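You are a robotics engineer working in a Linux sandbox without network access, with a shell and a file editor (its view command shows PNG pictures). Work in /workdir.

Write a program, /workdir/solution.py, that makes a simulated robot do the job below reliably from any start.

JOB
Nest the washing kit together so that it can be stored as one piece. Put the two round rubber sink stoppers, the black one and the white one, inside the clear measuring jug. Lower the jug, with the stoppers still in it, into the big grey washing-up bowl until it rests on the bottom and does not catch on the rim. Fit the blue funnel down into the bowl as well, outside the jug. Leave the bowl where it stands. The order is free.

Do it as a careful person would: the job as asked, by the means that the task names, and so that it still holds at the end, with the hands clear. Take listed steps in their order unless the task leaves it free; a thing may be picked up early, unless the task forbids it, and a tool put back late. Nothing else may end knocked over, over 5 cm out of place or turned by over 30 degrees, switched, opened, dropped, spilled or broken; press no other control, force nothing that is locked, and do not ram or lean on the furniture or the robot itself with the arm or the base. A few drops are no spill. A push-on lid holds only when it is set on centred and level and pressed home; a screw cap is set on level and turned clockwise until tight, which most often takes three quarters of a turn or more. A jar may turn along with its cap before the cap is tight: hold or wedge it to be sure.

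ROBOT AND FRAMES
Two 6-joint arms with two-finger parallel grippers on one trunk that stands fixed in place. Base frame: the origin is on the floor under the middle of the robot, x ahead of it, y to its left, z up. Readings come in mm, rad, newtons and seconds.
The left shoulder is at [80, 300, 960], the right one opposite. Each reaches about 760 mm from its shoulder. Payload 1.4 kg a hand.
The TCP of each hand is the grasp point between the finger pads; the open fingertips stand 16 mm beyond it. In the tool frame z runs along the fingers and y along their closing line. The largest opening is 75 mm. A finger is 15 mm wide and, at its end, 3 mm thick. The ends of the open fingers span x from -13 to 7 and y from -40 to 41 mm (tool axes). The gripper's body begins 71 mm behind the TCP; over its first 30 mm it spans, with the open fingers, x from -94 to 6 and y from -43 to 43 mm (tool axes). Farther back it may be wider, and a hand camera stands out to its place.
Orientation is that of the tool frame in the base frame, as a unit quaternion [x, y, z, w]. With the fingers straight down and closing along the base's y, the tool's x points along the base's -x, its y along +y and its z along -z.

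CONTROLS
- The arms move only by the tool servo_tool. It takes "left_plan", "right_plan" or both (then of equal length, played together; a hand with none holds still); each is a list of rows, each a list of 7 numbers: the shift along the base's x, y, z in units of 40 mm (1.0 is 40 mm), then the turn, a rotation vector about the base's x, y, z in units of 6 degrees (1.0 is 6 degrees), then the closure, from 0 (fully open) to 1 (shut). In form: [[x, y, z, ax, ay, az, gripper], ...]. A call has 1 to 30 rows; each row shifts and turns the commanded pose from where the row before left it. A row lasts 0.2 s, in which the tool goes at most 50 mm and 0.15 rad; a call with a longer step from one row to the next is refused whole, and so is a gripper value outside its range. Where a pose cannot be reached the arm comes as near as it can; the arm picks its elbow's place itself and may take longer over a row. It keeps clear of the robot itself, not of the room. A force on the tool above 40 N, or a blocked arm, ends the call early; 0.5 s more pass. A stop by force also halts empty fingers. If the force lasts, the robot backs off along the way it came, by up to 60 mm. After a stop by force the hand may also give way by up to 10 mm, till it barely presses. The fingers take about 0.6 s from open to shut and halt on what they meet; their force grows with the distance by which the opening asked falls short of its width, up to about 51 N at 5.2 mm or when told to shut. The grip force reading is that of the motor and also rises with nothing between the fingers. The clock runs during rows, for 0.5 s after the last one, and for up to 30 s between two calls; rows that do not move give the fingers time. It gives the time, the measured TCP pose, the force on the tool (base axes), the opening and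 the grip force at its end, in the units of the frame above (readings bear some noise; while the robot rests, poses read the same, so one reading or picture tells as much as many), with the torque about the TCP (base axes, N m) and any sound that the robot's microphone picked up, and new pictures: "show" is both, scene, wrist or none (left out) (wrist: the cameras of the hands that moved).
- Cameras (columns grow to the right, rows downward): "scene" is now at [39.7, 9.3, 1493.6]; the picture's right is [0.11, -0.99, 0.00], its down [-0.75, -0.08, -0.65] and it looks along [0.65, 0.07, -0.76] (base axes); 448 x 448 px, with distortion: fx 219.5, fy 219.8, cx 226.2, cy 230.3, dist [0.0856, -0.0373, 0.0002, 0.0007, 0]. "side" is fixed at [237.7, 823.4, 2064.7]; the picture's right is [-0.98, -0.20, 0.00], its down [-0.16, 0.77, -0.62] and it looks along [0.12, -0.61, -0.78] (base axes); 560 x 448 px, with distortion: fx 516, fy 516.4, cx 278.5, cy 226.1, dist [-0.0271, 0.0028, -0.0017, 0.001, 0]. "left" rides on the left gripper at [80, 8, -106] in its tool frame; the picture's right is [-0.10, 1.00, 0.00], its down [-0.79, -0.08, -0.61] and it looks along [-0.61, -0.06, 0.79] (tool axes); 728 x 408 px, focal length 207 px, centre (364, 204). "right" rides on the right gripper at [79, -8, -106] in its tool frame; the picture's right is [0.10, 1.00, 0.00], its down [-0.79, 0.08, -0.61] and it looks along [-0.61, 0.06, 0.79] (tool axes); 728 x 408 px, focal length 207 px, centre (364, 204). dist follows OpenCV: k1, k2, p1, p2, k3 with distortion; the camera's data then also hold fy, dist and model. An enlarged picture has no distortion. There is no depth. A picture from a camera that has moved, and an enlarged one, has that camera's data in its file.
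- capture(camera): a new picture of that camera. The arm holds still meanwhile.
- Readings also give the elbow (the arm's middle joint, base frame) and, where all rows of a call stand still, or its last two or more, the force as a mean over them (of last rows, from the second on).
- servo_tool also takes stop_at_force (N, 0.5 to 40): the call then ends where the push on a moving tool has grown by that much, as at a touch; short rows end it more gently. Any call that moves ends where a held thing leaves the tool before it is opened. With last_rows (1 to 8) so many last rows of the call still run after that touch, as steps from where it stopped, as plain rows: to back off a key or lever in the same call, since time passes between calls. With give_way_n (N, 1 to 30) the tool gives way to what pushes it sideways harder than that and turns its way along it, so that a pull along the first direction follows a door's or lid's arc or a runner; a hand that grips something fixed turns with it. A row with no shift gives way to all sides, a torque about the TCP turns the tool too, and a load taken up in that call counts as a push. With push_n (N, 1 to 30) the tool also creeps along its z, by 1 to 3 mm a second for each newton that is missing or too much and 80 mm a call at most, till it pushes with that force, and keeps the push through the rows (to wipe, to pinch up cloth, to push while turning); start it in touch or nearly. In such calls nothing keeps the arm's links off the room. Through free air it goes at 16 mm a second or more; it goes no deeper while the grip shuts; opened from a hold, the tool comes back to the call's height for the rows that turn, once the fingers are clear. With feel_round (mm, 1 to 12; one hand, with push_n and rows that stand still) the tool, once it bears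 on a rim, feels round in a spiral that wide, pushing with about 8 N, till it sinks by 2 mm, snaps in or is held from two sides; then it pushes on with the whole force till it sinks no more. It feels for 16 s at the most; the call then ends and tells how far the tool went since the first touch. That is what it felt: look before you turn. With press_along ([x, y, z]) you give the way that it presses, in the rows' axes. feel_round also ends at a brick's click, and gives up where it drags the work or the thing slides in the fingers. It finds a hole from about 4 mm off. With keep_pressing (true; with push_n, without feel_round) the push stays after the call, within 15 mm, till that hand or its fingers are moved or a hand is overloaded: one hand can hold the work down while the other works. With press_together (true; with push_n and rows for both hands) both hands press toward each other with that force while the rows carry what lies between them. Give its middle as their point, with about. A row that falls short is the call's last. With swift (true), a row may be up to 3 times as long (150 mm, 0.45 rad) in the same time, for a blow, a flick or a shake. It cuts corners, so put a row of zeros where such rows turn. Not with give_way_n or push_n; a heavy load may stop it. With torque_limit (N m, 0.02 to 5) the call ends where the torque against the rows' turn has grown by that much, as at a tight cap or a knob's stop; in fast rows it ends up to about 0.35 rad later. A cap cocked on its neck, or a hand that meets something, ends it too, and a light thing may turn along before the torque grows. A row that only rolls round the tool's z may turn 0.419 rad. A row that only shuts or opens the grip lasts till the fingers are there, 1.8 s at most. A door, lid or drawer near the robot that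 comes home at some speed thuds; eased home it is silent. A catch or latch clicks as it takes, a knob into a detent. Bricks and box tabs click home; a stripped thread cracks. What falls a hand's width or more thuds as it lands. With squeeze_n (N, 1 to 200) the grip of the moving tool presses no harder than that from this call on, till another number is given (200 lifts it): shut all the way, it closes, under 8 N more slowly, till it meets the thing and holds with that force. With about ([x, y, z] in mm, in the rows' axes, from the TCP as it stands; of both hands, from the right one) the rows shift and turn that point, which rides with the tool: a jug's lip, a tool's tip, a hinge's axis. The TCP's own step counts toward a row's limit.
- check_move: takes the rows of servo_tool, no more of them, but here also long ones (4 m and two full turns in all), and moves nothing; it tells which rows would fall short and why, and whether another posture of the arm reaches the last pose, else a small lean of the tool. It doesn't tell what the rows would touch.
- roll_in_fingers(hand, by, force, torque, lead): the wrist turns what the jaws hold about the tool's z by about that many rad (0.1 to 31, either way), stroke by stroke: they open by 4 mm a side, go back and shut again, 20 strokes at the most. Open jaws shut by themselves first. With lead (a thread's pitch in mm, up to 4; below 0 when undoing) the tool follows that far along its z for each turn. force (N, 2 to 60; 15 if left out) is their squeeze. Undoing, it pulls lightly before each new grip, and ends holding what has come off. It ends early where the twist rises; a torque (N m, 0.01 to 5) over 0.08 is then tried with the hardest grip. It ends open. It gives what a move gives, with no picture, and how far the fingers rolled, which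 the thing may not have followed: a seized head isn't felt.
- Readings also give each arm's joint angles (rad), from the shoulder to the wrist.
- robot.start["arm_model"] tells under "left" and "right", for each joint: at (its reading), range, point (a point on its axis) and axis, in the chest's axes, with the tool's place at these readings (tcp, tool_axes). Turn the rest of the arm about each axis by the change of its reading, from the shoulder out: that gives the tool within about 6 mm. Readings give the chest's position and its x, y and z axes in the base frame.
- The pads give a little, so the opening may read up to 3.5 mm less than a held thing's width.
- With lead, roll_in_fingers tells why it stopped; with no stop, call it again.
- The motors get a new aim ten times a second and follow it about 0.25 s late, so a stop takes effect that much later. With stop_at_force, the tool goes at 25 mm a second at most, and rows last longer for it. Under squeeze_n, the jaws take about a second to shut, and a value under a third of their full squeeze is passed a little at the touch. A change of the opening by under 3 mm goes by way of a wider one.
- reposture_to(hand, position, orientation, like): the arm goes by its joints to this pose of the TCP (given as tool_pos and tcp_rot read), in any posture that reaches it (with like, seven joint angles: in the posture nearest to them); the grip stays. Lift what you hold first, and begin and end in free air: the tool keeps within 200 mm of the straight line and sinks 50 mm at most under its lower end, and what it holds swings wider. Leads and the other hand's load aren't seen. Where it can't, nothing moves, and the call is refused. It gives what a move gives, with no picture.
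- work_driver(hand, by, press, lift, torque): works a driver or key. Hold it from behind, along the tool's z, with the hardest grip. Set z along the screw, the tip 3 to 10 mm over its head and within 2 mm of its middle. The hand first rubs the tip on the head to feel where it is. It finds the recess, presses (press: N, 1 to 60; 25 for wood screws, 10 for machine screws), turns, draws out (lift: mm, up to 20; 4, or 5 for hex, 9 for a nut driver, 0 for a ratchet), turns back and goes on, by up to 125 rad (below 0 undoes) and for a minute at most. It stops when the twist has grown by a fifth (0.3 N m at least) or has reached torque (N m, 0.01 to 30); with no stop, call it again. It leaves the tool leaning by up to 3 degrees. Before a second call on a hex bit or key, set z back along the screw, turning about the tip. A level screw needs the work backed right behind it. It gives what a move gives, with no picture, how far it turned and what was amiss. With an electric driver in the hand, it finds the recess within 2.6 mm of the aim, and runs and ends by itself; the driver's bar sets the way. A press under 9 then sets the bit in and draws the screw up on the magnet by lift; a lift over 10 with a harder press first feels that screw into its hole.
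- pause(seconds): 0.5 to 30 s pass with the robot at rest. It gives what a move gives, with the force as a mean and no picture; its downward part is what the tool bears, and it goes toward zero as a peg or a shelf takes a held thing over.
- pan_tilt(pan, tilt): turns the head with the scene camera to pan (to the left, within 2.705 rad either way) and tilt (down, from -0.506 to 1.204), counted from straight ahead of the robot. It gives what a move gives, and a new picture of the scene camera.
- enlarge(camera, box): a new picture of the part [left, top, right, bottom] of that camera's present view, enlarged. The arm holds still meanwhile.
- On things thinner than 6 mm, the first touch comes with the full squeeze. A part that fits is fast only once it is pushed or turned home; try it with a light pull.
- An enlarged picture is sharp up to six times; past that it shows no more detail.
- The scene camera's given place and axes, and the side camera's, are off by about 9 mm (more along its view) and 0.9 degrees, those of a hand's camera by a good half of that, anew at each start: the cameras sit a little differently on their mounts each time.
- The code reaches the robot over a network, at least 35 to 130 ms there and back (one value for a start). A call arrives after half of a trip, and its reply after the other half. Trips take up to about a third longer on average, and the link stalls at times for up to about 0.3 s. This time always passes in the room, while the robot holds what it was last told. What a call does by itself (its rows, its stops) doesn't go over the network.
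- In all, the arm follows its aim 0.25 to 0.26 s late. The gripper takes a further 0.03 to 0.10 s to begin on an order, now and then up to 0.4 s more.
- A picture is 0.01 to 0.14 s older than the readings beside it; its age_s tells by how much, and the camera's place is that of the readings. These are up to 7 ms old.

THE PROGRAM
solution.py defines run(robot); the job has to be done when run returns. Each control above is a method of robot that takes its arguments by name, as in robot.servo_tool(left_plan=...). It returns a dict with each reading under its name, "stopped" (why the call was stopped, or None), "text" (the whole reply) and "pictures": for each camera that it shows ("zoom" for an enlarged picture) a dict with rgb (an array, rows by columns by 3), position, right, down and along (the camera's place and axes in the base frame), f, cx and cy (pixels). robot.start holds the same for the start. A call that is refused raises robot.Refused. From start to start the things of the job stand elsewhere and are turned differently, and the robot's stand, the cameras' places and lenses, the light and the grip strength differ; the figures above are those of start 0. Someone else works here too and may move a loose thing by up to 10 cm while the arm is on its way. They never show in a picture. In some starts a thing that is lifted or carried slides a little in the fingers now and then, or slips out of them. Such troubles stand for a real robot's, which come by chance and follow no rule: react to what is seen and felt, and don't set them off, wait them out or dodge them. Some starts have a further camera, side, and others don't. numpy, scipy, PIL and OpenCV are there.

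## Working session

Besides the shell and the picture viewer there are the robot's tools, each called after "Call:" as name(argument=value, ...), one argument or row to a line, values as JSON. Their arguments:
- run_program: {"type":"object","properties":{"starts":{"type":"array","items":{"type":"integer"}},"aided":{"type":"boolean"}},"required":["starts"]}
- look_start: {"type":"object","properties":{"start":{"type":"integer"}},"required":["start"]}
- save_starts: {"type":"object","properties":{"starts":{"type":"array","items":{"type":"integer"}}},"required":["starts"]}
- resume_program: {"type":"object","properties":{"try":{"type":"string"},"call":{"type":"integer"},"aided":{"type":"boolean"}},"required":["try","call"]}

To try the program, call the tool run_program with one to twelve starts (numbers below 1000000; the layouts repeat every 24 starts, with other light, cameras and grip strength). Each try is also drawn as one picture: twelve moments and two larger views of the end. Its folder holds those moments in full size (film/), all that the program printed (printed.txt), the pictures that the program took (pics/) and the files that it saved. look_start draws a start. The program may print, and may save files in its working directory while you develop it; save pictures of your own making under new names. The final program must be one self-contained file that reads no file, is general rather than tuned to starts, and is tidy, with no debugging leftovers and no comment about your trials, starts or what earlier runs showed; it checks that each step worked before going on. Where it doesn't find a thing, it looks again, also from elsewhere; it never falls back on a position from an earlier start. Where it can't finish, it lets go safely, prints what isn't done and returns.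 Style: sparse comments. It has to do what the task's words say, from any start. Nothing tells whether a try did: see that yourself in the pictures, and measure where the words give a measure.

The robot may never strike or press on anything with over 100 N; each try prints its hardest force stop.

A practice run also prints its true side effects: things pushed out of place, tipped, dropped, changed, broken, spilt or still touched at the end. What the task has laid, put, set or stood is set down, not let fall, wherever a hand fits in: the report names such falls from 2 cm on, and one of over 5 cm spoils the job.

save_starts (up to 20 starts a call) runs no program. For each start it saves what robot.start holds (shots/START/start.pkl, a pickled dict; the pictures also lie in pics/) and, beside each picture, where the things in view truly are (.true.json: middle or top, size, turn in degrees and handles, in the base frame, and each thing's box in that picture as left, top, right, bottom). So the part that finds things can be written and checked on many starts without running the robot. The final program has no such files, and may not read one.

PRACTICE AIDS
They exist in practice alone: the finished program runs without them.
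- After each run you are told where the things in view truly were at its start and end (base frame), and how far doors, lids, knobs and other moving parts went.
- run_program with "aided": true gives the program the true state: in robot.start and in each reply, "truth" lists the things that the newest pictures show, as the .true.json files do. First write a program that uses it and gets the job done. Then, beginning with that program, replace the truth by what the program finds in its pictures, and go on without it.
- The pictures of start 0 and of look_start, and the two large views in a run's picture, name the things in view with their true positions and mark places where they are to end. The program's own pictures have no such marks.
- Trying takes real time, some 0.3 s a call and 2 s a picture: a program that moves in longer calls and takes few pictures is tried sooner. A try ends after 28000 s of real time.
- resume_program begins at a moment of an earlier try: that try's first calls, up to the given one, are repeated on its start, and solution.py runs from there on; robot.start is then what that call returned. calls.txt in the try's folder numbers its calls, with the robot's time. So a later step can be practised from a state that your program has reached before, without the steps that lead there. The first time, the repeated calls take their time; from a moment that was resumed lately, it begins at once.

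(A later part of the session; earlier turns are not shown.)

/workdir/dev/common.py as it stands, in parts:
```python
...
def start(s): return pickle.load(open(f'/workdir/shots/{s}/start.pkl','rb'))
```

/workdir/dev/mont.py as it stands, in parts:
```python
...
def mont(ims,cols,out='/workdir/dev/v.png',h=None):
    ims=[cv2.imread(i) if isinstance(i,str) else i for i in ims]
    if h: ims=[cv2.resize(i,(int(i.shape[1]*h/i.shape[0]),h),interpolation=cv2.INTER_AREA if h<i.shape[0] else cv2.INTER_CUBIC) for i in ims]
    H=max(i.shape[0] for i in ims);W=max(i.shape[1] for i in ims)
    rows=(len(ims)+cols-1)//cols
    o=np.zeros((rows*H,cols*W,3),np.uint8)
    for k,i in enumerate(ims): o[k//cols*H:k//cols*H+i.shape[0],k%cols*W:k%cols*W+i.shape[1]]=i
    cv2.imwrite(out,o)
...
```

View /workdir/dev/v.png

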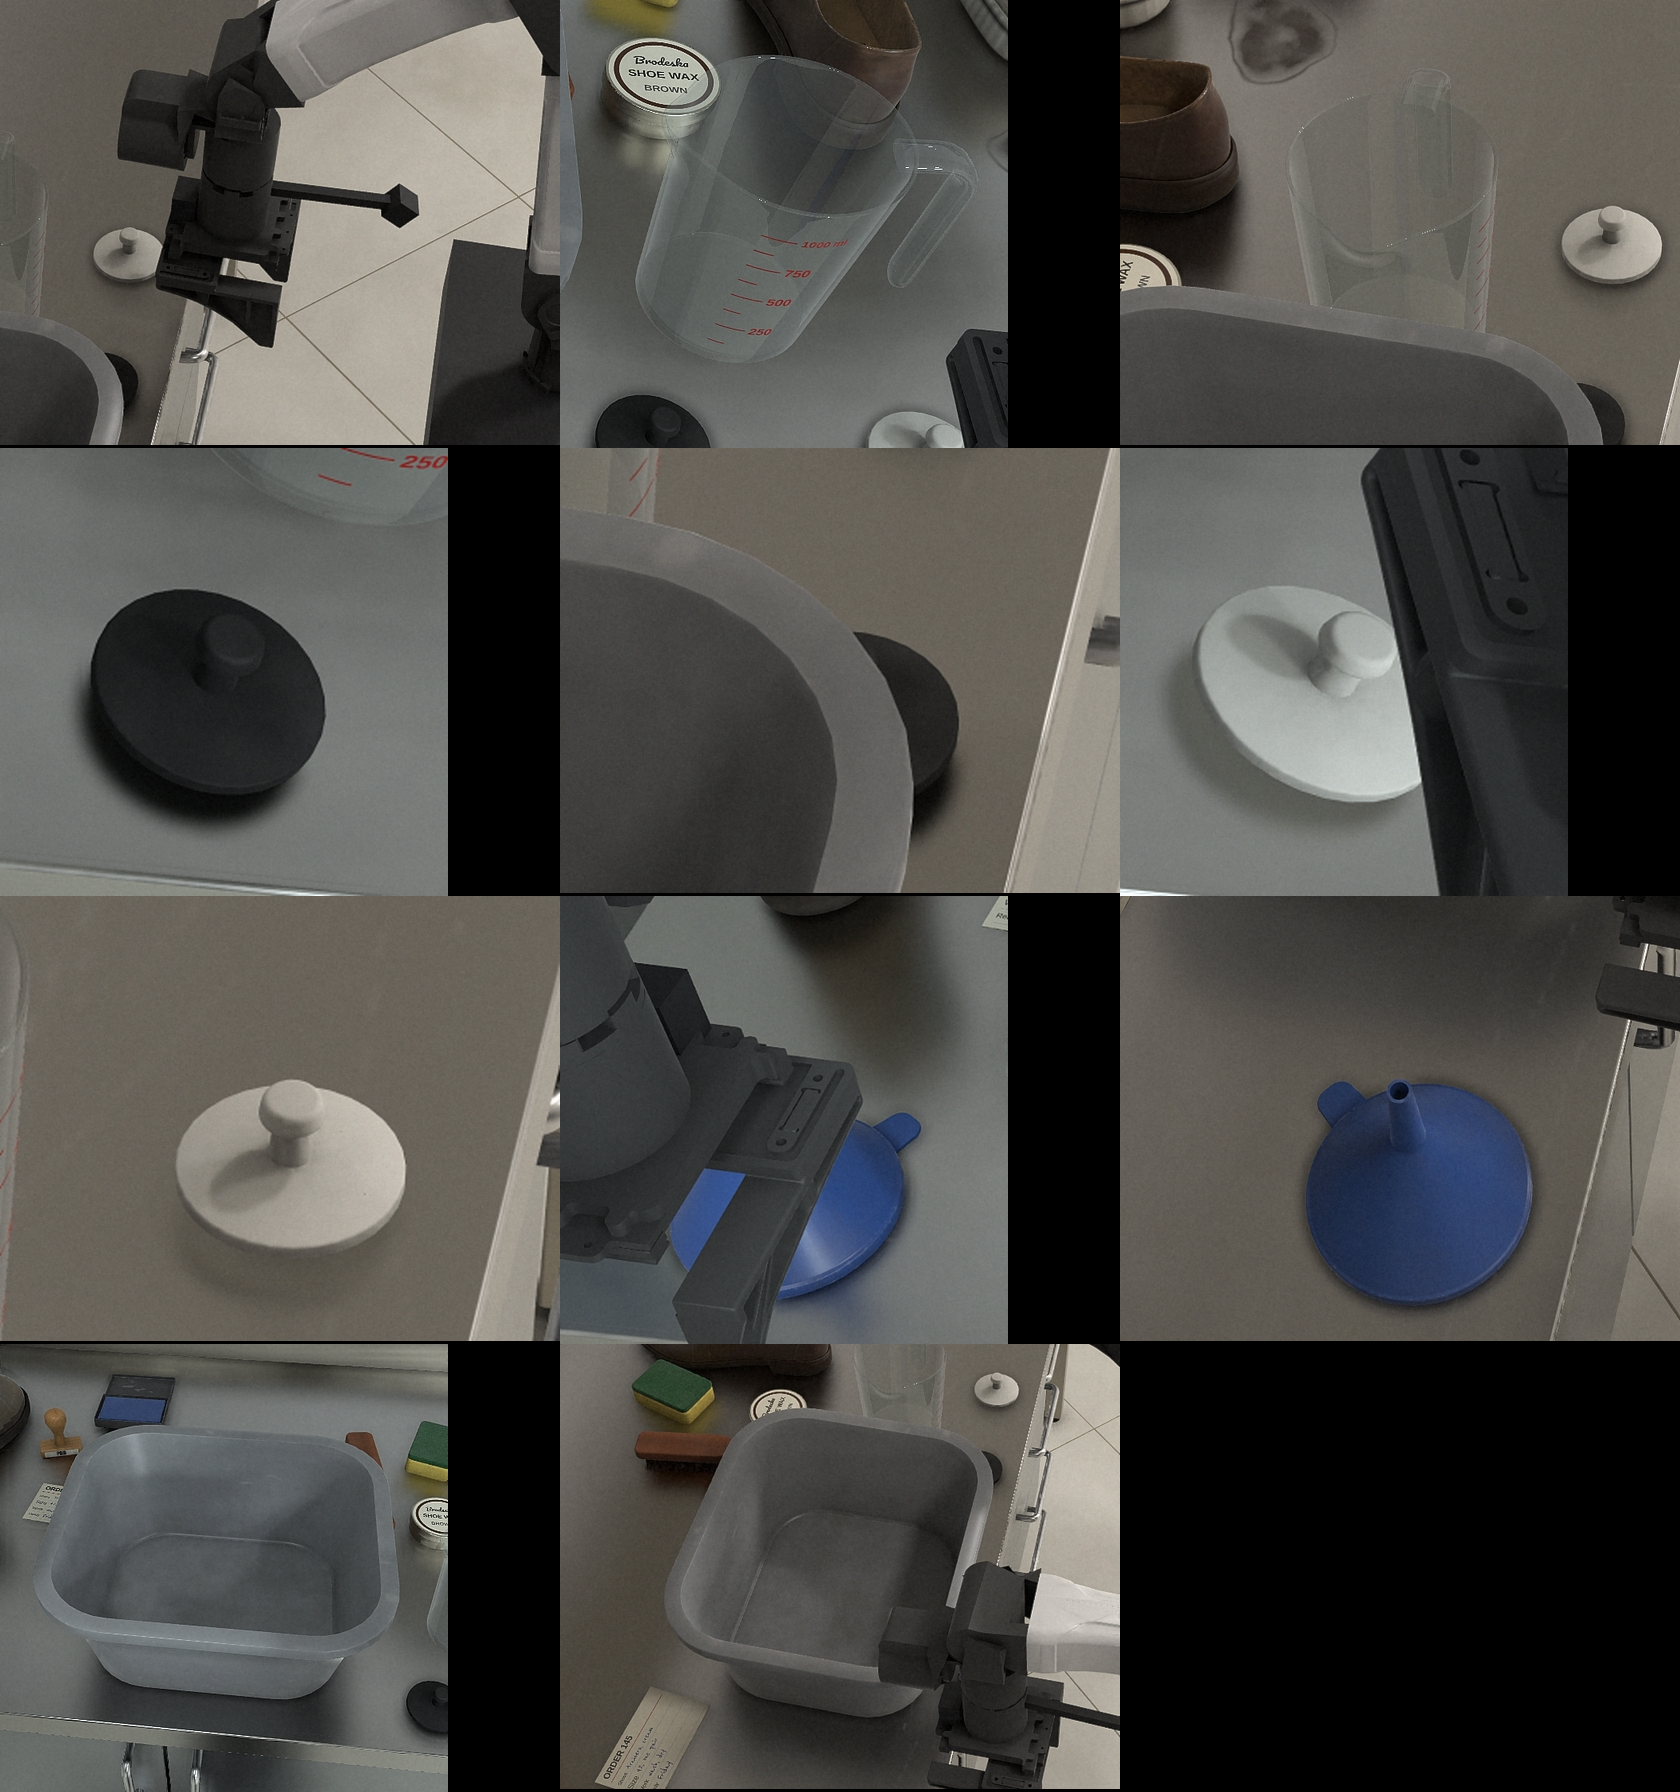

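```bash
cd /workdir; cat > dev/kin.py <<'E'
import numpy as np, cv2, pickle
from scipy.spatial.transform import Rotation as Rot

SIDE = {"left": 1.0, "right": -1.0}
UPPER, FORE, LINK, ELBOW_BEND = 264.0, 252.3, 73.8, 0.2404
WRIST = np.array([-43.9, 0.0, -166.4])

def tool_rot(yaw, tilt, roll=0.0):
    """Fingers down, leaning forward by tilt toward the heading yaw."""
    yaw, tilt, roll = np.broadcast_arrays(yaw, tilt, roll)
    e = np.stack([yaw, np.pi - tilt, roll], -1)
    return Rot.from_euler("ZYZ", e.reshape(-1, 3)).as_matrix().reshape(e.shape[:-1] + (3, 3))

def ik(hand, p, R):
    s = SIDE[hand]
    w = p + R @ WRIST - np.array([60.0, 300.0 * s, 960.0])
    az = np.arctan2(w[..., 1], w[..., 0])
    out = np.stack([np.cos(az), np.sin(az), 0 * az], -1)
    n = np.stack([-np.sin(az), np.cos(az), 0 * az], -1)
    z = R[..., 2]
    pitch = np.arctan2((z * out).sum(-1), z[..., 2]) % (2*np.pi)
    r = np.hypot(w[..., 0], w[..., 1]) - 20.0 - LINK * np.sin(pitch)
    h = w[..., 2] - LINK * np.cos(pitch)
    d = np.hypot(r, h)
    bend = np.arccos(np.clip((d * d - UPPER**2 - FORE**2) / (2 * UPPER * FORE), -1, 1))
    q2 = np.arctan2(r, h) - np.arctan2(FORE * np.sin(bend), UPPER + FORE * np.cos(bend))
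    q3 = bend + ELBOW_BEND
    q4 = pitch - q2 - q3
    q5 = np.pi / 2 + s * np.arcsin(np.clip((z * n).sum(-1), -1, 1))
    q6 = -s*np.arctan2((R[..., 0] * n).sum(-1), (R[..., 1] * n).sum(-1))
    return np.stack([-s * az, q2, q3, q4, q5, q6], -1), d

def fk(model, q7):
    p=np.array(model['tcp']); R=np.array(model['tool_axes']).T
    for j in range(6,-1,-1):
        a=np.array(model['axis'][j]); 
        if not a.any(): continue
        M=Rot.from_rotvec(a/np.linalg.norm(a)*(q7[j]-model['at'][j])).as_matrix(); c=np.array(model['point'][j])
        p=c+M@(p-c); R=M@R
    return p+[0,0,960],R
E
cd dev; python3 -c "
from kin import *; from common import *
np.set_printoptions(precision=3,suppress=True)
rng=np.random.default_rng(0)
for s in (0,3):
  d=start(s)
  for h in SIDE:
    for i in range(3):
        q=np.array([0,.5,0,1.3,.3,1.57,0])+rng.uniform(-.7,.7,7); q[2]=0
        p,R=fk(d['arm_model'][h],q); print(h,ik(h,p,R)[0]-np.delete(q,2))
print(tool_rot(0,0),tool_rot(0,0.5))
for z in (890,920,950,980,1010,1050,1100,1140,1160):
    row=[]
    for t in range(0,91,10):
        R=tool_rot(0,np.radians(t)); xs=np.arange(200,900.)
        q,dd=ik('right',np.stack([xs,xs*0-300,xs*0+z],-1),R[None])
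        ok=(dd<510)&(abs(q[:,3])<1.5)&(q[:,2]<3.0)
        row.append('%3d-%3d'%(xs[ok].min(),xs[ok].max()) if ok.any() else '   -   ')
    print(z,*row)
"
cd ..; cat dev/kin.py > solution.py; cat >> solution.py <<'E'
def proj(p, X):
    d=np.asarray(X,float)-p['position']
    x,y,z=d@p['right'],d@p['down'],d@p['along']
    x,y=x/z,y/z
    k=p.get('dist',np.zeros(5)); r2=x*x+y*y; s=1+k[0]*r2+k[1]*r2*r2
    return np.array([p['cx']+p['f']*x*s,p['cy']+p.get('fy',p['f'])*y*s]),z

def run(robot):
    np.set_printoptions(precision=2,suppress=True)
    st={'r':robot.start}
    cmd={h:(np.array(robot.start[h+'_tool_pos']),Rot.from_quat(robot.start[h+'_tcp_rot']).as_matrix()) for h in SIDE}
    log=[]
    def move(h,p,R,g=0):
        p0,R0=cmd[h]; d=np.array(p)-p0; w=Rot.from_matrix(R@R0.T).as_rotvec()
        n=int(max(1,np.ceil(np.linalg.norm(d)/30),np.ceil(np.linalg.norm(w)/0.12)))
        r=robot.servo_tool(**{h+'_plan':[[*(d/n/40),*(np.degrees(w)/n/6),g]]*n})
        cmd[h]=(np.array(p,float),R); st['r']=r
        Rm=Rot.from_quat(r[h+'_tcp_rot']).as_matrix()
        print(h,r['time_s'],'err',np.array(r[h+'_tool_pos'])-p,np.degrees(Rot.from_matrix(Rm@R.T).as_rotvec()),r[h+'_ft_force'],r[h+'_gripper_width'],r['stopped'],[v for k,v in r.items() if 'reach' in k])
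    def zoom(cam,p,X,r):
        u,z=proj(p,X); h=r*p['f']/z
        res=robot.enlarge(camera=cam,box=[int(u[0]-h),int(u[1]-h),int(u[0]+h),int(u[1]+h)])
        log.append((cam,{k:v for k,v in st['r'].items() if k!='pictures'},res['pictures']['zoom']))
    D=np.radians
    move('right',[306,-300,980],tool_rot(0,0))
    move('left',[380,300,980],tool_rot(0,0))
    move('left',[380,400,1100],tool_rot(0.3,D(45)))
    move('right',[380,-300,1100],tool_rot(0,D(45)))
    move('right',[380,-300,1100],tool_rot(0,D(45)))
    move('right',[380,-300,1100],tool_rot(0,D(45)))
    for i in range(4): move('right',[380,-300,1102+2*i],tool_rot(0,D(45)))
    for i in range(4): move('right',[380,-298+2*i,1108],tool_rot(0,D(45)))
    sc=robot.pan_tilt(pan=-0.2,tilt=0.8)['pictures']['scene']
    for roll,g in ((-45,0),(-45,0.8),(45,0.8),(45,0),(100,0.8),(-100,0.8)):
        R=tool_rot(D(80),D(90),D(roll)); p=np.array([330,0,1200])
        move('right',p,R,g);move('right',p,R,g)
        zoom('scene',sc,p+R@[-20,0,-90],150)
        zoom('side',robot.start['pictures']['side'],p+R@[-20,0,-90],150)
        log.append(('right',{k:v for k,v in st['r'].items() if k!='pictures'},robot.capture(camera='right')['pictures']['right']))
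    r=robot.enlarge(camera='right',box=[244,136,484,272]); print(r['text'],r['pictures']['zoom']['rgb'].shape)
    pickle.dump(log,open('log.pkl','wb'))
E
```

```text
left [ 0.    -0.     0.001 -0.001  0.    -0.   ]
left [ 0.     0.001 -0.    -0.     0.    -0.   ]
left [-0.     0.     0.    -0.001 -0.    -0.   ]
right [ 0.     0.     0.    -0.001  0.     0.   ]
right [ 0.     0.     0.    -0.001  0.    -0.   ]
right [-0.    -0.     0.001 -0.001  0.    -0.   ]
left [ 0.    -0.     0.001 -0.001  0.     0.   ]
left [-0.  0.  0. -0.  0. -0.]
left [-0.    -0.     0.002 -0.001 -0.    -0.   ]
right [-0.    -0.001  0.002 -0.001 -0.    -0.   ]
right [ 0. -0.  0. -0. -0.  0.]
right [ 0. -0.  0. -0.  0.  0.]
[[-1.  0.  0.]
 [ 0.  1.  0.]
 [-0.  0. -1.]] [[-0.878  0.     0.479]
 [ 0.     1.     0.   ]
 [-0.479  0.    -0.878]]
890 200-515 200-557 200-601 200-646 200-690 200-731 200-768 202-797 407-818 552-829
920 200-496 200-545 200-589 200-635 200-680 200-723 200-762 202-793 217-816 499-830
950 200-470 200-531 200-575 200-622 200-668 200-713 200-754 202-787 217-813 227-829
980 200-434 200-509 200-559 200-606 200-654 200-701 200-743 202-780 217-808 227-826
1010 200-376 200-477 200-539 200-588 200-638 200-686 200-731 202-770 217-800 227-821
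1050    -    229-403 200-505 200-559 200-611 200-663 200-711 202-753 217-787 227-812
1100    -       -    275-405 200-513 200-569 200-626 200-679 202-727 217-766 227-795
1140    -       -       -    268-444 200-526 200-588 200-647 202-700 217-744 227-778
1160    -       -       -       -    218-501 200-566 200-629 202-685 217-731 227-768
```

Call:
run_program(
  starts=[0],
  aided=true,
)

```text
start 0: the program ran to its end; ended at 34 s after 46 calls; force stops 0; side effects: none; picture: runs/003_start0/film.png
truly, at the start (base frame, mm): black sink stopper middle [434.0, -195.0, 876.0], turned -34.0 degrees; measuring jug middle [550.0, -265.0, 930.0], turned -90.0 degrees; white sink stopper middle [439.0, -343.0, 876.0], turned -167.0 degrees; washing up bowl middle [550.0, 50.0, 933.0], turned -90.0 degrees; funnel middle [473.0, 368.0, 920.0], turned -36.0 degrees; order card middle [710.0, 270.0, 858.0], turned -97.0 degrees; left cupboard door middle [429.0, 317.0, 475.0], turned to 0.0 degrees (shut 0.0, open 95.0); brown wax tin's lid middle [720.0, -230.0, 878.0], turned -90.0 degrees; brown wax tin middle [720.0, -230.0, 869.0], turned -90.0 degrees; top drawer middle [597.0, -557.0, 705.0], slid to 0.0 (shut 0.0, open 440.0); rubber stamp middle [830.0, 320.0, 897.0], turned -73.0 degrees; left brown ankle boot middle [820.0, 450.0, 951.0], turned 0.0 degrees
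truly, at the end (base frame, mm): black sink stopper middle [434.0, -195.0, 876.0], turned -34.0 degrees; measuring jug middle [550.0, -265.0, 930.0], turned -90.0 degrees; white sink stopper middle [439.0, -343.0, 876.0], turned -167.0 degrees; washing up bowl middle [550.0, 50.0, 933.0], turned -90.0 degrees; funnel middle [473.0, 368.0, 920.0], turned -36.0 degrees; order card middle [710.0, 270.0, 858.0], turned -97.0 degrees
truly, parts that move: left cupboard door turns from 0 (shut) to 95 (open) degrees: 0 at the start, 0 to 0 on the way, 0 at the end; top drawer slides from 0 (shut) to 440 (open) mm: 0 at the start, 0 to 0 on the way, 0 at the end
right 1.5 err [-1.7  0.3 -2.9] [ 0.34  0.57 -0.11] [-0.4, -0.4, -2.5] 74.9 None []
left 2.8 err [-2.   1.5 -4.6] [0.11 0.57 0.  ] [2.3, 0.2, -2.0] 74.9 None []
left 4.8 err [ 0.7 -0.5 -1.6] [ 0.03  0.58 -0.34] [3.7, 0.1, 4.3] 74.9 None []
right 6.9 err [-1.1 -1.4  0.2] [-0.02  0.59 -0.26] [2.8, 0.7, 3.8] 74.9 None []
right 7.7 err [-1.1 -1.1  0.3] [-0.06  0.59 -0.15] [2.4, -0.6, 2.9] 74.9 None []
right 8.4 err [-1.1 -1.1  0.2] [-0.06  0.59 -0.15] [1.8, 0.2, 1.6] 74.9 None []
right 9.2 err [-1.2 -0.5 -2. ] [ 0.04  0.59 -0.11] [-1.1, -0.2, -3.3] 74.9 None []
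right 9.9 err [-0.4 -0.3 -2. ] [ 0.04  0.33 -0.11] [-2.5, -0.9, -5.0] 74.9 None []
right 10.7 err [-0.3 -0.3 -1.3] [ 0.04  0.08 -0.11] [-2.8, -0.6, -4.1] 74.9 None []
right 11.4 err [-0.3 -0.1 -0.9] [ 0.   -0.03  0.  ] [-1.4, -0.6, -3.7] 74.9 None []
right 12.2 err [ 0.1 -0.1 -0.6] [ 0.02 -0.03  0.26] [-2.0, -1.6, -3.1] 74.9 None []
right 12.9 err [ 0.1 -0.6 -0.7] [ 0.02 -0.03  0.26] [-1.2, -1.0, -1.5] 74.9 None []
right 13.7 err [ 0.1 -0.7 -0.6] [ 0.02 -0.03  0.26] [-0.6, -1.0, -1.7] 74.9 None []
right 14.4 err [ 0.1 -0.1 -0.7] [ 0.02 -0.03  0.26] [-0.9, -2.3, -1.0] 74.9 None []
right 19.6 err [ 1.6 -1.4 -5.4] [-0.31  1.02 -0.73] [-1.5, -3.1, -4.3] 74.9 None []
right 20.4 err [ 1.5 -1.3 -5.4] [-0.4   0.84 -0.69] [-0.9, -2.5, -2.5] 74.9 None []
right 21.7 err [ 1.7 -1.2 -4.8] [-0.43  0.67 -0.51] [-2.0, -1.5, -1.7] 15.4 None []
right 22.4 err [ 1.8 -1.2 -4.8] [-0.35  0.66 -0.72] [-0.4, -2.3, -2.5] 15.4 None []
right 25.9 err [0.5 0.9 1.4] [ 0.09 -0.79 -0.12] [-1.5, -0.3, -0.8] 15.4 None []
right 26.6 err [0.5 0.8 1.3] [ 0.12 -0.71 -0.2 ] [-1.5, 0.1, 0.7] 15.4 None []
right 27.9 err [0.3 0.8 0.1] [-0.03 -0.41 -0.18] [-1.6, -0.6, 0.1] 74.6 None []
right 28.7 err [0.3 0.8 0.2] [-0.03 -0.41 -0.18] [-1.6, 1.1, 0.1] 74.6 None []
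right 31.0 err [-0.8  1.1  2. ] [-0.13 -0.87  0.07] [0.4, -0.1, 1.3] 15.4 None []
right 31.8 err [-0.9  1.1  1.9] [-0.13 -0.87  0.07] [0.6, 0.8, 1.5] 15.4 None []
right 33.3 err [2.1 0.5 0.8] [ -24.57 -139.07    1.02] [0.9, 0.4, 0.6] 15.4 None ['row 4 (row 4: joint 6 at its end (1 is at the shoulder); short by 0.0 mm and 0.122 rad)']
right 34.0 err [2.  0.5 0.8] [ -24.57 -139.07    1.02] [0.9, 0.7, 0.9] 15.4 None []
3.00 times; it has an f, cx and cy of its own (408, 728, 3)
```

```bash
cd /workdir/dev; cat > t1.py <<'E'
from kin import *; from mont import mont
log=pickle.load(open('../runs/003_start0/log.pkl','rb'))
def proj(p,X):
    d=np.asarray(X,float)-p['position']; z=d@p['along']
    return np.stack([p['cx']+p['f']*(d@p['right'])/z,p['cy']+p['f']*(d@p['down'])/z],-1)
ims=[]
for cam,r,p in log[:15]:
    if cam=='right': continue
    im=(255*(p['rgb'][:,:,::-1]/255.)**0.6).astype(np.uint8).copy()
    R=Rot.from_quat(r['right_tcp_rot']).as_matrix(); t=np.array(r['right_tool_pos'])
    def line(a,b,c): 
        u=proj(p,np.array([a,b])@R.T+t).astype(int); cv2.line(im,tuple(u[0]),tuple(u[1]),c,1)
    for z in (-71,-101):
        c=[(-94,-43,z),(6,-43,z),(6,43,z),(-94,43,z)]
        for i in range(4): line(c[i],c[i-1],(0,255,255))
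    line((0,0,0),(20,0,0),(0,0,255));line((0,0,0),(0,20,0),(0,255,0));line((0,0,0),(0,0,16),(255,0,0))
    line((79,-8,-106),(-44,0,-106),(255,0,255));line((-44,0,-166),(-44,0,-106),(255,0,255))
    ims.append(im)
mont(ims,4)
E
python3 t1.py
```

```text
(no output)
```

View /workdir/dev/v.png

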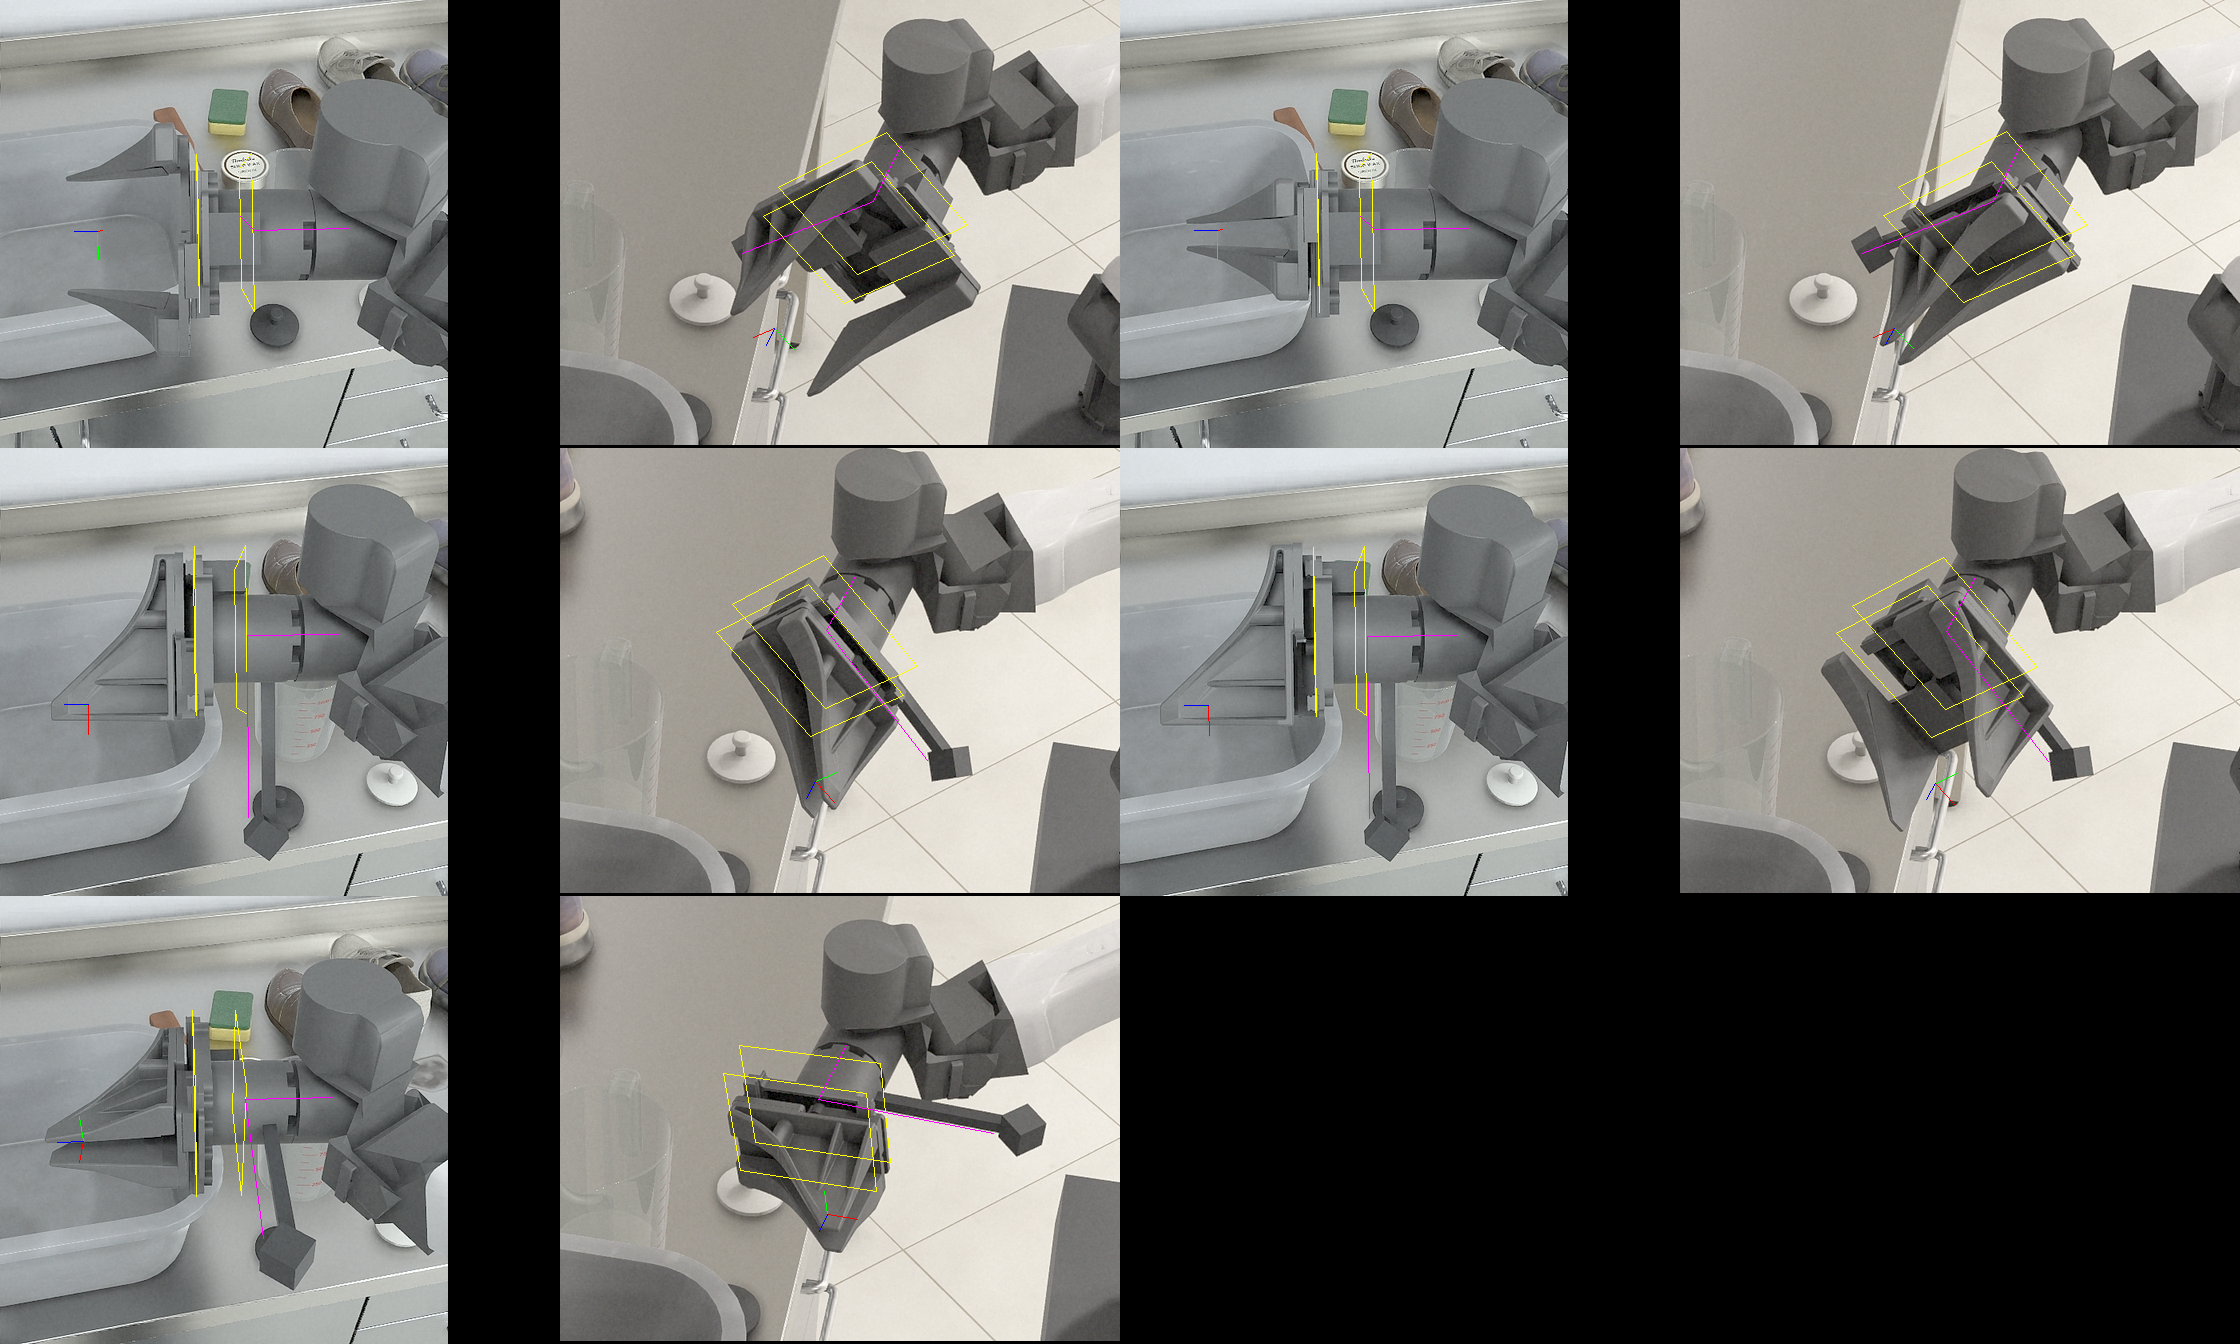

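```bash
cd /workdir; cat > dev/exp.py <<'E'
def proj(p, X):
    d=np.asarray(X,float)-p['position']
    x,y,z=d@p['right'],d@p['down'],d@p['along']
    x,y=x/z,y/z
    k=p.get('dist',np.zeros(5)); r2=x*x+y*y; s=1+k[0]*r2+k[1]*r2*r2
    return np.array([p['cx']+p['f']*x*s,p['cy']+p.get('fy',p['f'])*y*s]),z
D=np.radians
NAMES={'black sink stopper':'black','white sink stopper':'white','measuring jug':'jug','washing up bowl':'bowl','funnel':'funnel'}
np.set_printoptions(precision=1,suppress=True)
class X:
    def __init__(s,robot):
        s.robot=robot; s.r=robot.start; s.log=[]; s.T={}; s.P=dict(robot.start['pictures']); s.upd(robot.start)
        s.cmd={h:s.pose(h) for h in SIDE}; s.g={h:0 for h in SIDE}
    def upd(s,r):
        for t in r.get('truth',[]):
            if t['name'] in NAMES: s.T[NAMES[t['name']]]=t
        s.P.update(r['pictures'])
    def pose(s,h): return np.array(s.r[h+'_tool_pos']),Rot.from_quat(s.r[h+'_tcp_rot']).as_matrix()
    def move(s,h,p,R=None,g=None,step=25,**kw):
        p0,R0=s.cmd[h]; R=R0 if R is None else R; p=p0 if p is None else p
        if g is not None: s.g[h]=g
        d=np.array(p)-p0; w=Rot.from_matrix(R@R0.T).as_rotvec()
        n=int(min(30,max(1,np.ceil(np.linalg.norm(d)/step),np.ceil(np.linalg.norm(w)/0.1))))
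        r=s.robot.servo_tool(**{h+'_plan':[[*(d/n/40),*(np.degrees(w)/n/6),s.g[h]]]*n},**kw)
        s.cmd[h]=(np.array(p,float),R); s.r=r; s.upd(r)
        pm,Rm=s.pose(h); short=[v for k,v in r.items() if 'reach' in k]
        print(h,r['time_s'],np.array(p),'err',pm-p,np.degrees(Rot.from_matrix(Rm@R.T).as_rotvec()),r[h+'_ft_force'],r[h+'_gripper_width'],r[h+'_grip_force'],r['stopped'],short,{k:v for k,v in r.items() if not k.startswith(('left','right','chest','head','time','truth','pic','text','stopped'))})
        if r['stopped'] or short: s.cmd[h]=(pm,Rm)
    def zoom(s,cam,X,r,tag=''):
        p=s.P[cam];u,z=proj(p,X); h=r*p['f']/z
        res=s.robot.enlarge(camera=cam,box=[int(u[0]-h),int(u[1]-h),int(u[0]+h),int(u[1]+h)]); s.upd(res)
        s.log.append((cam,tag,{k:v for k,v in s.r.items() if k!='pictures'},res['pictures']['zoom'],dict(s.T)))
    def cap(s,cam,tag=''):
        res=s.robot.capture(camera=cam); s.upd(res)
        s.log.append((cam,tag,{k:v for k,v in s.r.items() if k!='pictures'},res['pictures'][cam],dict(s.T)))
    def jug(s):
        t=s.T['jug']; a=D(t['yaw']); return np.array(t['centre'][:2])-15*np.array([np.cos(a),np.sin(a)])
    def save(s): pickle.dump(s.log,open('log.pkl','wb'))
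E
cat dev/kin.py dev/exp.py > solution.py; cat >> solution.py <<'E'
def run(robot):
    x=X(robot); h='right'
    x.move(h,[306,-300,980],tool_rot(0,0))
    for name,tl in (('white',30),('black',22)):
        c=np.array(x.T[name]['centre'][:2]); R=tool_rot(0,D(tl))
        x.move(h,[c[0]-50,c[1]-10,970],R,0.4); x.cap(h)
        x.move(h,[c[0]-15,c[1],935],R); x.cap(h)
        x.move(h,[c[0]-4,c[1],899],R,step=10); x.cap(h); x.zoom('scene',[*c,900],80)
        x.move(h,None,g=1); x.move(h,[c[0]-4,c[1],940],R); x.cap(h); print(x.T[name])
        x.move(h,[c[0]-4,c[1],1060],R)
        j=x.jug()
        x.move(h,[j[0]+3,j[1],1060],tool_rot(0,D(33)));x.cap(h);x.zoom('scene',[*j,970],140); print(x.T[name])
        x.move(h,[j[0]+3,j[1],975],R);x.cap(h)
        x.move(h,[j[0]+3,j[1],900],R,step=4,stop_at_force=8);x.cap(h);x.zoom('scene',[*j,970],140);x.zoom('side',[*j,970],140); print(x.T[name],x.T['jug'])
        x.move(h,x.cmd[h][0]+[0,0,3])
        x.move(h,None,g=0.68); x.cap(h)
        x.move(h,[j[0],j[1],1060],tool_rot(0,D(33)));x.cap(h); print(x.T[name],x.T['jug'])
        x.move(h,[400,j[1],1060],tool_rot(0,D(33)));x.cap(h)
    x.save()
E
```

```text
(no output)
```

Call:
run_program(
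  starts=[0],
  aided=true,
)

```text
start 0: the program ran to its end; ended at 41 s after 55 calls; force stops 0; side effects: none; picture: runs/004_start0/film.png
truly, at the start (base frame, mm): black sink stopper middle [434.0, -195.0, 876.0], turned -34.0 degrees; measuring jug middle [550.0, -265.0, 930.0], turned -90.0 degrees; white sink stopper middle [439.0, -343.0, 876.0], turned -167.0 degrees; washing up bowl middle [550.0, 50.0, 933.0], turned -90.0 degrees; funnel middle [473.0, 368.0, 920.0], turned -36.0 degrees; order card middle [710.0, 270.0, 858.0], turned -97.0 degrees; left cupboard door middle [429.0, 317.0, 475.0], turned to 0.0 degrees (shut 0.0, open 95.0); brown wax tin's lid middle [720.0, -230.0, 878.0], turned -90.0 degrees; brown wax tin middle [720.0, -230.0, 869.0], turned -90.0 degrees; top drawer middle [597.0, -557.0, 705.0], slid to 0.0 (shut 0.0, open 440.0); rubber stamp middle [830.0, 320.0, 897.0], turned -73.0 degrees; left brown ankle boot middle [820.0, 450.0, 951.0], turned 0.0 degrees
truly, at the end (base frame, mm): black sink stopper middle [557.0, -248.0, 880.0], turned -34.0 degrees; measuring jug middle [550.0, -265.0, 930.0], turned -88.0 degrees; white sink stopper middle [431.0, -399.0, 876.0], turned -161.0 degrees; washing up bowl middle [550.0, 50.0, 933.0], turned -90.0 degrees; funnel middle [473.0, 368.0, 920.0], turned -36.0 degrees; order card middle [710.0, 270.0, 858.0], turned -97.0 degrees; brown wax tin's lid middle [720.0, -230.0, 878.0], turned -90.0 degrees; brown wax tin middle [720.0, -230.0, 869.0], turned -90.0 degrees; left cupboard door middle [429.0, 317.0, 475.0], turned to 0.0 degrees (shut 0.0, open 95.0); rubber stamp middle [830.0, 320.0, 897.0], turned -73.0 degrees; left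 brown ankle boot middle [820.0, 450.0, 951.0], turned 0.0 degrees
truly, parts that move: left cupboard door turns from 0 (shut) to 95 (open) degrees: 0 at the start, 0 to 0 on the way, 0 at the end; top drawer slides from 0 (shut) to 440 (open) mm: 0 at the start, 0 to 0 on the way, 0 at the end; right cupboard door turns from 0 (shut) to 95 (open) degrees: 0 at the start, 0 to 0 on the way, 0 at the end
5.  970.] err [ 0.2 -1.9  4.8] [ 0.2 -0.4  0.3] [1.8, 0.4, 2.3] 45.1 0.0 None [] {}
right 25.9 [ 419. -195.  935.] err [-4.4 -1.9  0.5] [-0.   0.3  0.2] [-4.0, -1.8, -0.5] 45.1 0.0 None [] {}
right 27.2 [ 430. -195.  899.] err [0.2 1.1 6.9] [ 0.2 -0.6 -0.1] [0.4, 0.6, 2.4] 45.1 0.1 None [] {}
right 28.3 [ 430. -195.  899.] err [0.3 0.9 6.9] [ 0.2 -0.6 -0.1] [0.2, 1.7, 2.5] 16.0 50.8 None [] {}
right 29.2 [ 430. -195.  940.] err [-2.2 -0.9 -5.4] [-0.3  0.8 -0.2] [-4.5, -1.1, -3.2] 16.0 50.8 None [] {}
{'name': 'black sink stopper', 'centre': [431.0, -195.0, 905.0], 'size': [62.0, 62.0, 37.0], 'yaw': -35.0, 'tilt': 2, 'foot_top_z': [885.0, 925.0]}
right 30.9 [ 430. -195. 1060.] err [-2.1 -1.2  0. ] [ 0.1 -0.3 -0.1] [-5.3, -0.9, -4.4] 16.0 50.6 None [] {}
right 32.6 [ 552.5 -250.  1060. ] err [-3.7 -1.3  0.7] [-0.2  0.5 -0.3] [-1.0, 0.8, 0.0] 16.0 51.3 None [] {}
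{'name': 'black sink stopper', 'centre': [558.0, -250.0, 1033.0], 'size': [62.0, 62.0, 37.0], 'yaw': -35.0, 'tilt': 10, 'foot_top_z': [1008.0, 1058.0]}
right 34.1 [ 552.5 -250.   975. ] err [-1.5 -0.1  4.2] [-0.3 -0.1  0.2] [-9.8, -0.4, -4.0] 16.0 50.9 None [] {}
right 35.2 [ 552.5 -250.   900. ] err [-0.2  0.3 76.4] [-0.4 -0.1  0.2] [-3.5, 0.1, -2.0] 16.0 50.8 stopped in row 3 (right hand): the force on the tool changed by as much as was asked; the commanded pose now lies on the row's line, as far along as the tool got [] {}
{'name': 'black sink stopper', 'centre': [556.0, -249.0, 946.0], 'size': [62.0, 62.0, 37.0], 'yaw': -34.0, 'tilt': 1, 'foot_top_z': [927.0, 966.0]} {'name': 'measuring jug', 'centre': [550.0, -265.0, 930.0], 'size': [173.0, 120.0, 145.0], 'yaw': -88.0, 'tilt': 0, 'foot_top_z': [858.0, 1003.0], 'handles': [[553.0, -346.0, 938.0]]}
right 36.1 [ 552.3 -249.7  979.4] err [1.  0.2 4.2] [ 0.4 -0.4 -0. ] [-7.1, -0.2, -3.0] 16.0 50.9 None [] {}
right 37.4 [ 552.3 -249.7  979.4] err [1.  0.3 4.3] [ 0.3 -0.4  0.1] [-4.8, -0.6, -1.9] 24.0 0.0 None [] {}
right 38.8 [ 549.5 -250.  1060. ] err [ 2.8  0.6 -8.5] [ 0.5  1.4 -0.1] [-4.2, -0.9, -4.7] 24.0 0.1 None [] {}
{'name': 'black sink stopper', 'centre': [557.0, -248.0, 880.0], 'size': [62.0, 62.0, 37.0], 'yaw': -34.0, 'tilt': 0, 'foot_top_z': [862.0, 899.0]} {'name': 'measuring jug', 'centre': [550.0, -265.0, 930.0], 'size': [173.0, 120.0, 145.0], 'yaw': -88.0, 'tilt': 0, 'foot_top_z': [858.0, 1003.0], 'handles': [[553.0, -346.0, 938.0]]}
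right 40.6 [ 400. -250. 1060.] err [ 2.8 -1.7  1.1] [0.7 0.6 0.3] [3.3, -0.7, 2.9] 24.0 0.1 None [] {}
```

```bash
cd /workdir/dev; head -22 ../runs/004_start0/printed.txt | cut -c1-260; python3 -c "
from kin import *; from mont import mont
log=pickle.load(open('../runs/004_start0/log.pkl','rb'))
mont([l[3]['rgb'][:,:,::-1] for l in log[14:26]],3)"
```

```text
right 1.5 [ 306 -300  980] err [-1.7  0.3 -2.9] [ 0.3  0.6 -0.1] [-0.4, -0.4, -2.5] 74.9 0.2 None [] {}
right 3.2 [ 389. -353.  970.] err [-0.7  0.   0. ] [-0.1  0.6 -0. ] [4.5, 0.7, 2.4] 45.1 0.0 None [] {}
right 4.4 [ 424. -343.  935.] err [-1.6  0.8  3.1] [ 0.1 -0.1  0.5] [-2.7, 0.4, 1.6] 45.1 0.0 None [] {}
right 5.8 [ 435. -343.  899.] err [ 0.9 -0.9  4.6] [ 0.1 -0.3  0.5] [-0.5, -1.0, 2.4] 45.1 0.1 None [] {}
right 6.9 [ 435. -343.  899.] err [ 0.7 -0.9  4.6] [ 0.1 -0.3  0. ] [-0.1, -1.3, 1.6] 0.0 36.0 None [] {}
right 7.8 [ 435. -343.  940.] err [-0.9 -0.7 -6.1] [0.3 0.7 0.2] [1.4, -1.0, -2.5] 0.0 35.7 None [] {}
{'name': 'white sink stopper', 'centre': [431.0, -399.0, 876.0], 'size': [62.0, 62.0, 37.0], 'yaw': -161.0, 'tilt': 0, 'foot_top_z': [858.0, 895.0]}
right 9.5 [ 435. -343. 1060.] err [-0.3  0.5 -0.5] [ 0.1 -0.4  0.3] [-5.9, 0.2, -5.4] 0.0 36.0 None [] {}
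right 11.6 [ 553. -250. 1060.] err [-0.5 -1.   3.2] [ 0.2 -0.2  0.2] [3.6, 0.5, 1.3] 0.0 35.9 None [] {}
{'name': 'white sink stopper', 'centre': [431.0, -399.0, 876.0], 'size': [62.0, 62.0, 37.0], 'yaw': -161.0, 'tilt': 0, 'foot_top_z': [858.0, 895.0]}
right 13.0 [ 553. -250.  975.] err [-0.4 -0.5 -4. ] [-0.   0.7  0.1] [8.4, 0.8, 2.2] 0.0 35.6 None [] {}
right 17.4 [ 553. -250.  900.] err [ 7.1  0.7 11.7] [ 0.3 -1.9  0.2] [2.0, 0.3, 2.9] 0.0 35.9 None [] {}
{'name': 'white sink stopper', 'centre': [431.0, -399.0, 876.0], 'size': [62.0, 62.0, 37.0], 'yaw': -161.0, 'tilt': 0, 'foot_top_z': [858.0, 895.0]} {'name': 'measuring jug', 'centre': [550.0, -265.0, 931.0], 'size': [173.0, 120.0, 145.0], 'yaw': -89.0, 'tilt'
right 18.3 [ 553. -250.  903.] err [7.1 0.5 8.9] [ 0.3 -1.9  0.2] [0.4, 0.2, 1.2] 0.0 35.8 None [] {}
right 19.2 [ 553. -250.  903.] err [13.5  1.5 13.9] [ 0.6 -3.4  0.1] [2.2, 0.1, 3.4] 23.4 0.1 None [] {}
right 21.2 [ 550. -250. 1060.] err [ 0.2 -1.7  4.9] [ 0.4 -0.5 -0. ] [-11.1, -1.3, -7.2] 24.0 0.0 None [] {}
{'name': 'white sink stopper', 'centre': [431.0, -399.0, 876.0], 'size': [62.0, 62.0, 37.0], 'yaw': -161.0, 'tilt': 0, 'foot_top_z': [858.0, 895.0]} {'name': 'measuring jug', 'centre': [550.0, -266.0, 930.0], 'size': [173.0, 120.0, 145.0], 'yaw': -88.0, 'tilt'
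right 23.0 [ 400. -250. 1060.] err [ 1.8 -0.5  0.2] [0.3 0.3 0.3] [4.8, 0.0, 3.6] 24.0 0.1 None [] {}
right 24.6 [ 384. -205.  970.] err [ 0.2 -1.9  4.8] [ 0.2 -0.4  0.3] [1.8, 0.4, 2.3] 45.1 0.0 None [] {}
right 25.9 [ 419. -195.  935.] err [-4.4 -1.9  0.5] [-0.   0.3  0.2] [-4.0, -1.8, -0.5] 45.1 0.0 None [] {}
right 27.2 [ 430. -195.  899.] err [0.2 1.1 6.9] [ 0.2 -0.6 -0.1] [0.4, 0.6, 2.4] 45.1 0.1 None [] {}
right 28.3 [ 430. -195.  899.] err [0.3 0.9 6.9] [ 0.2 -0.6 -0.1] [0.2, 1.7, 2.5] 16.0 50.8 None [] {}
```

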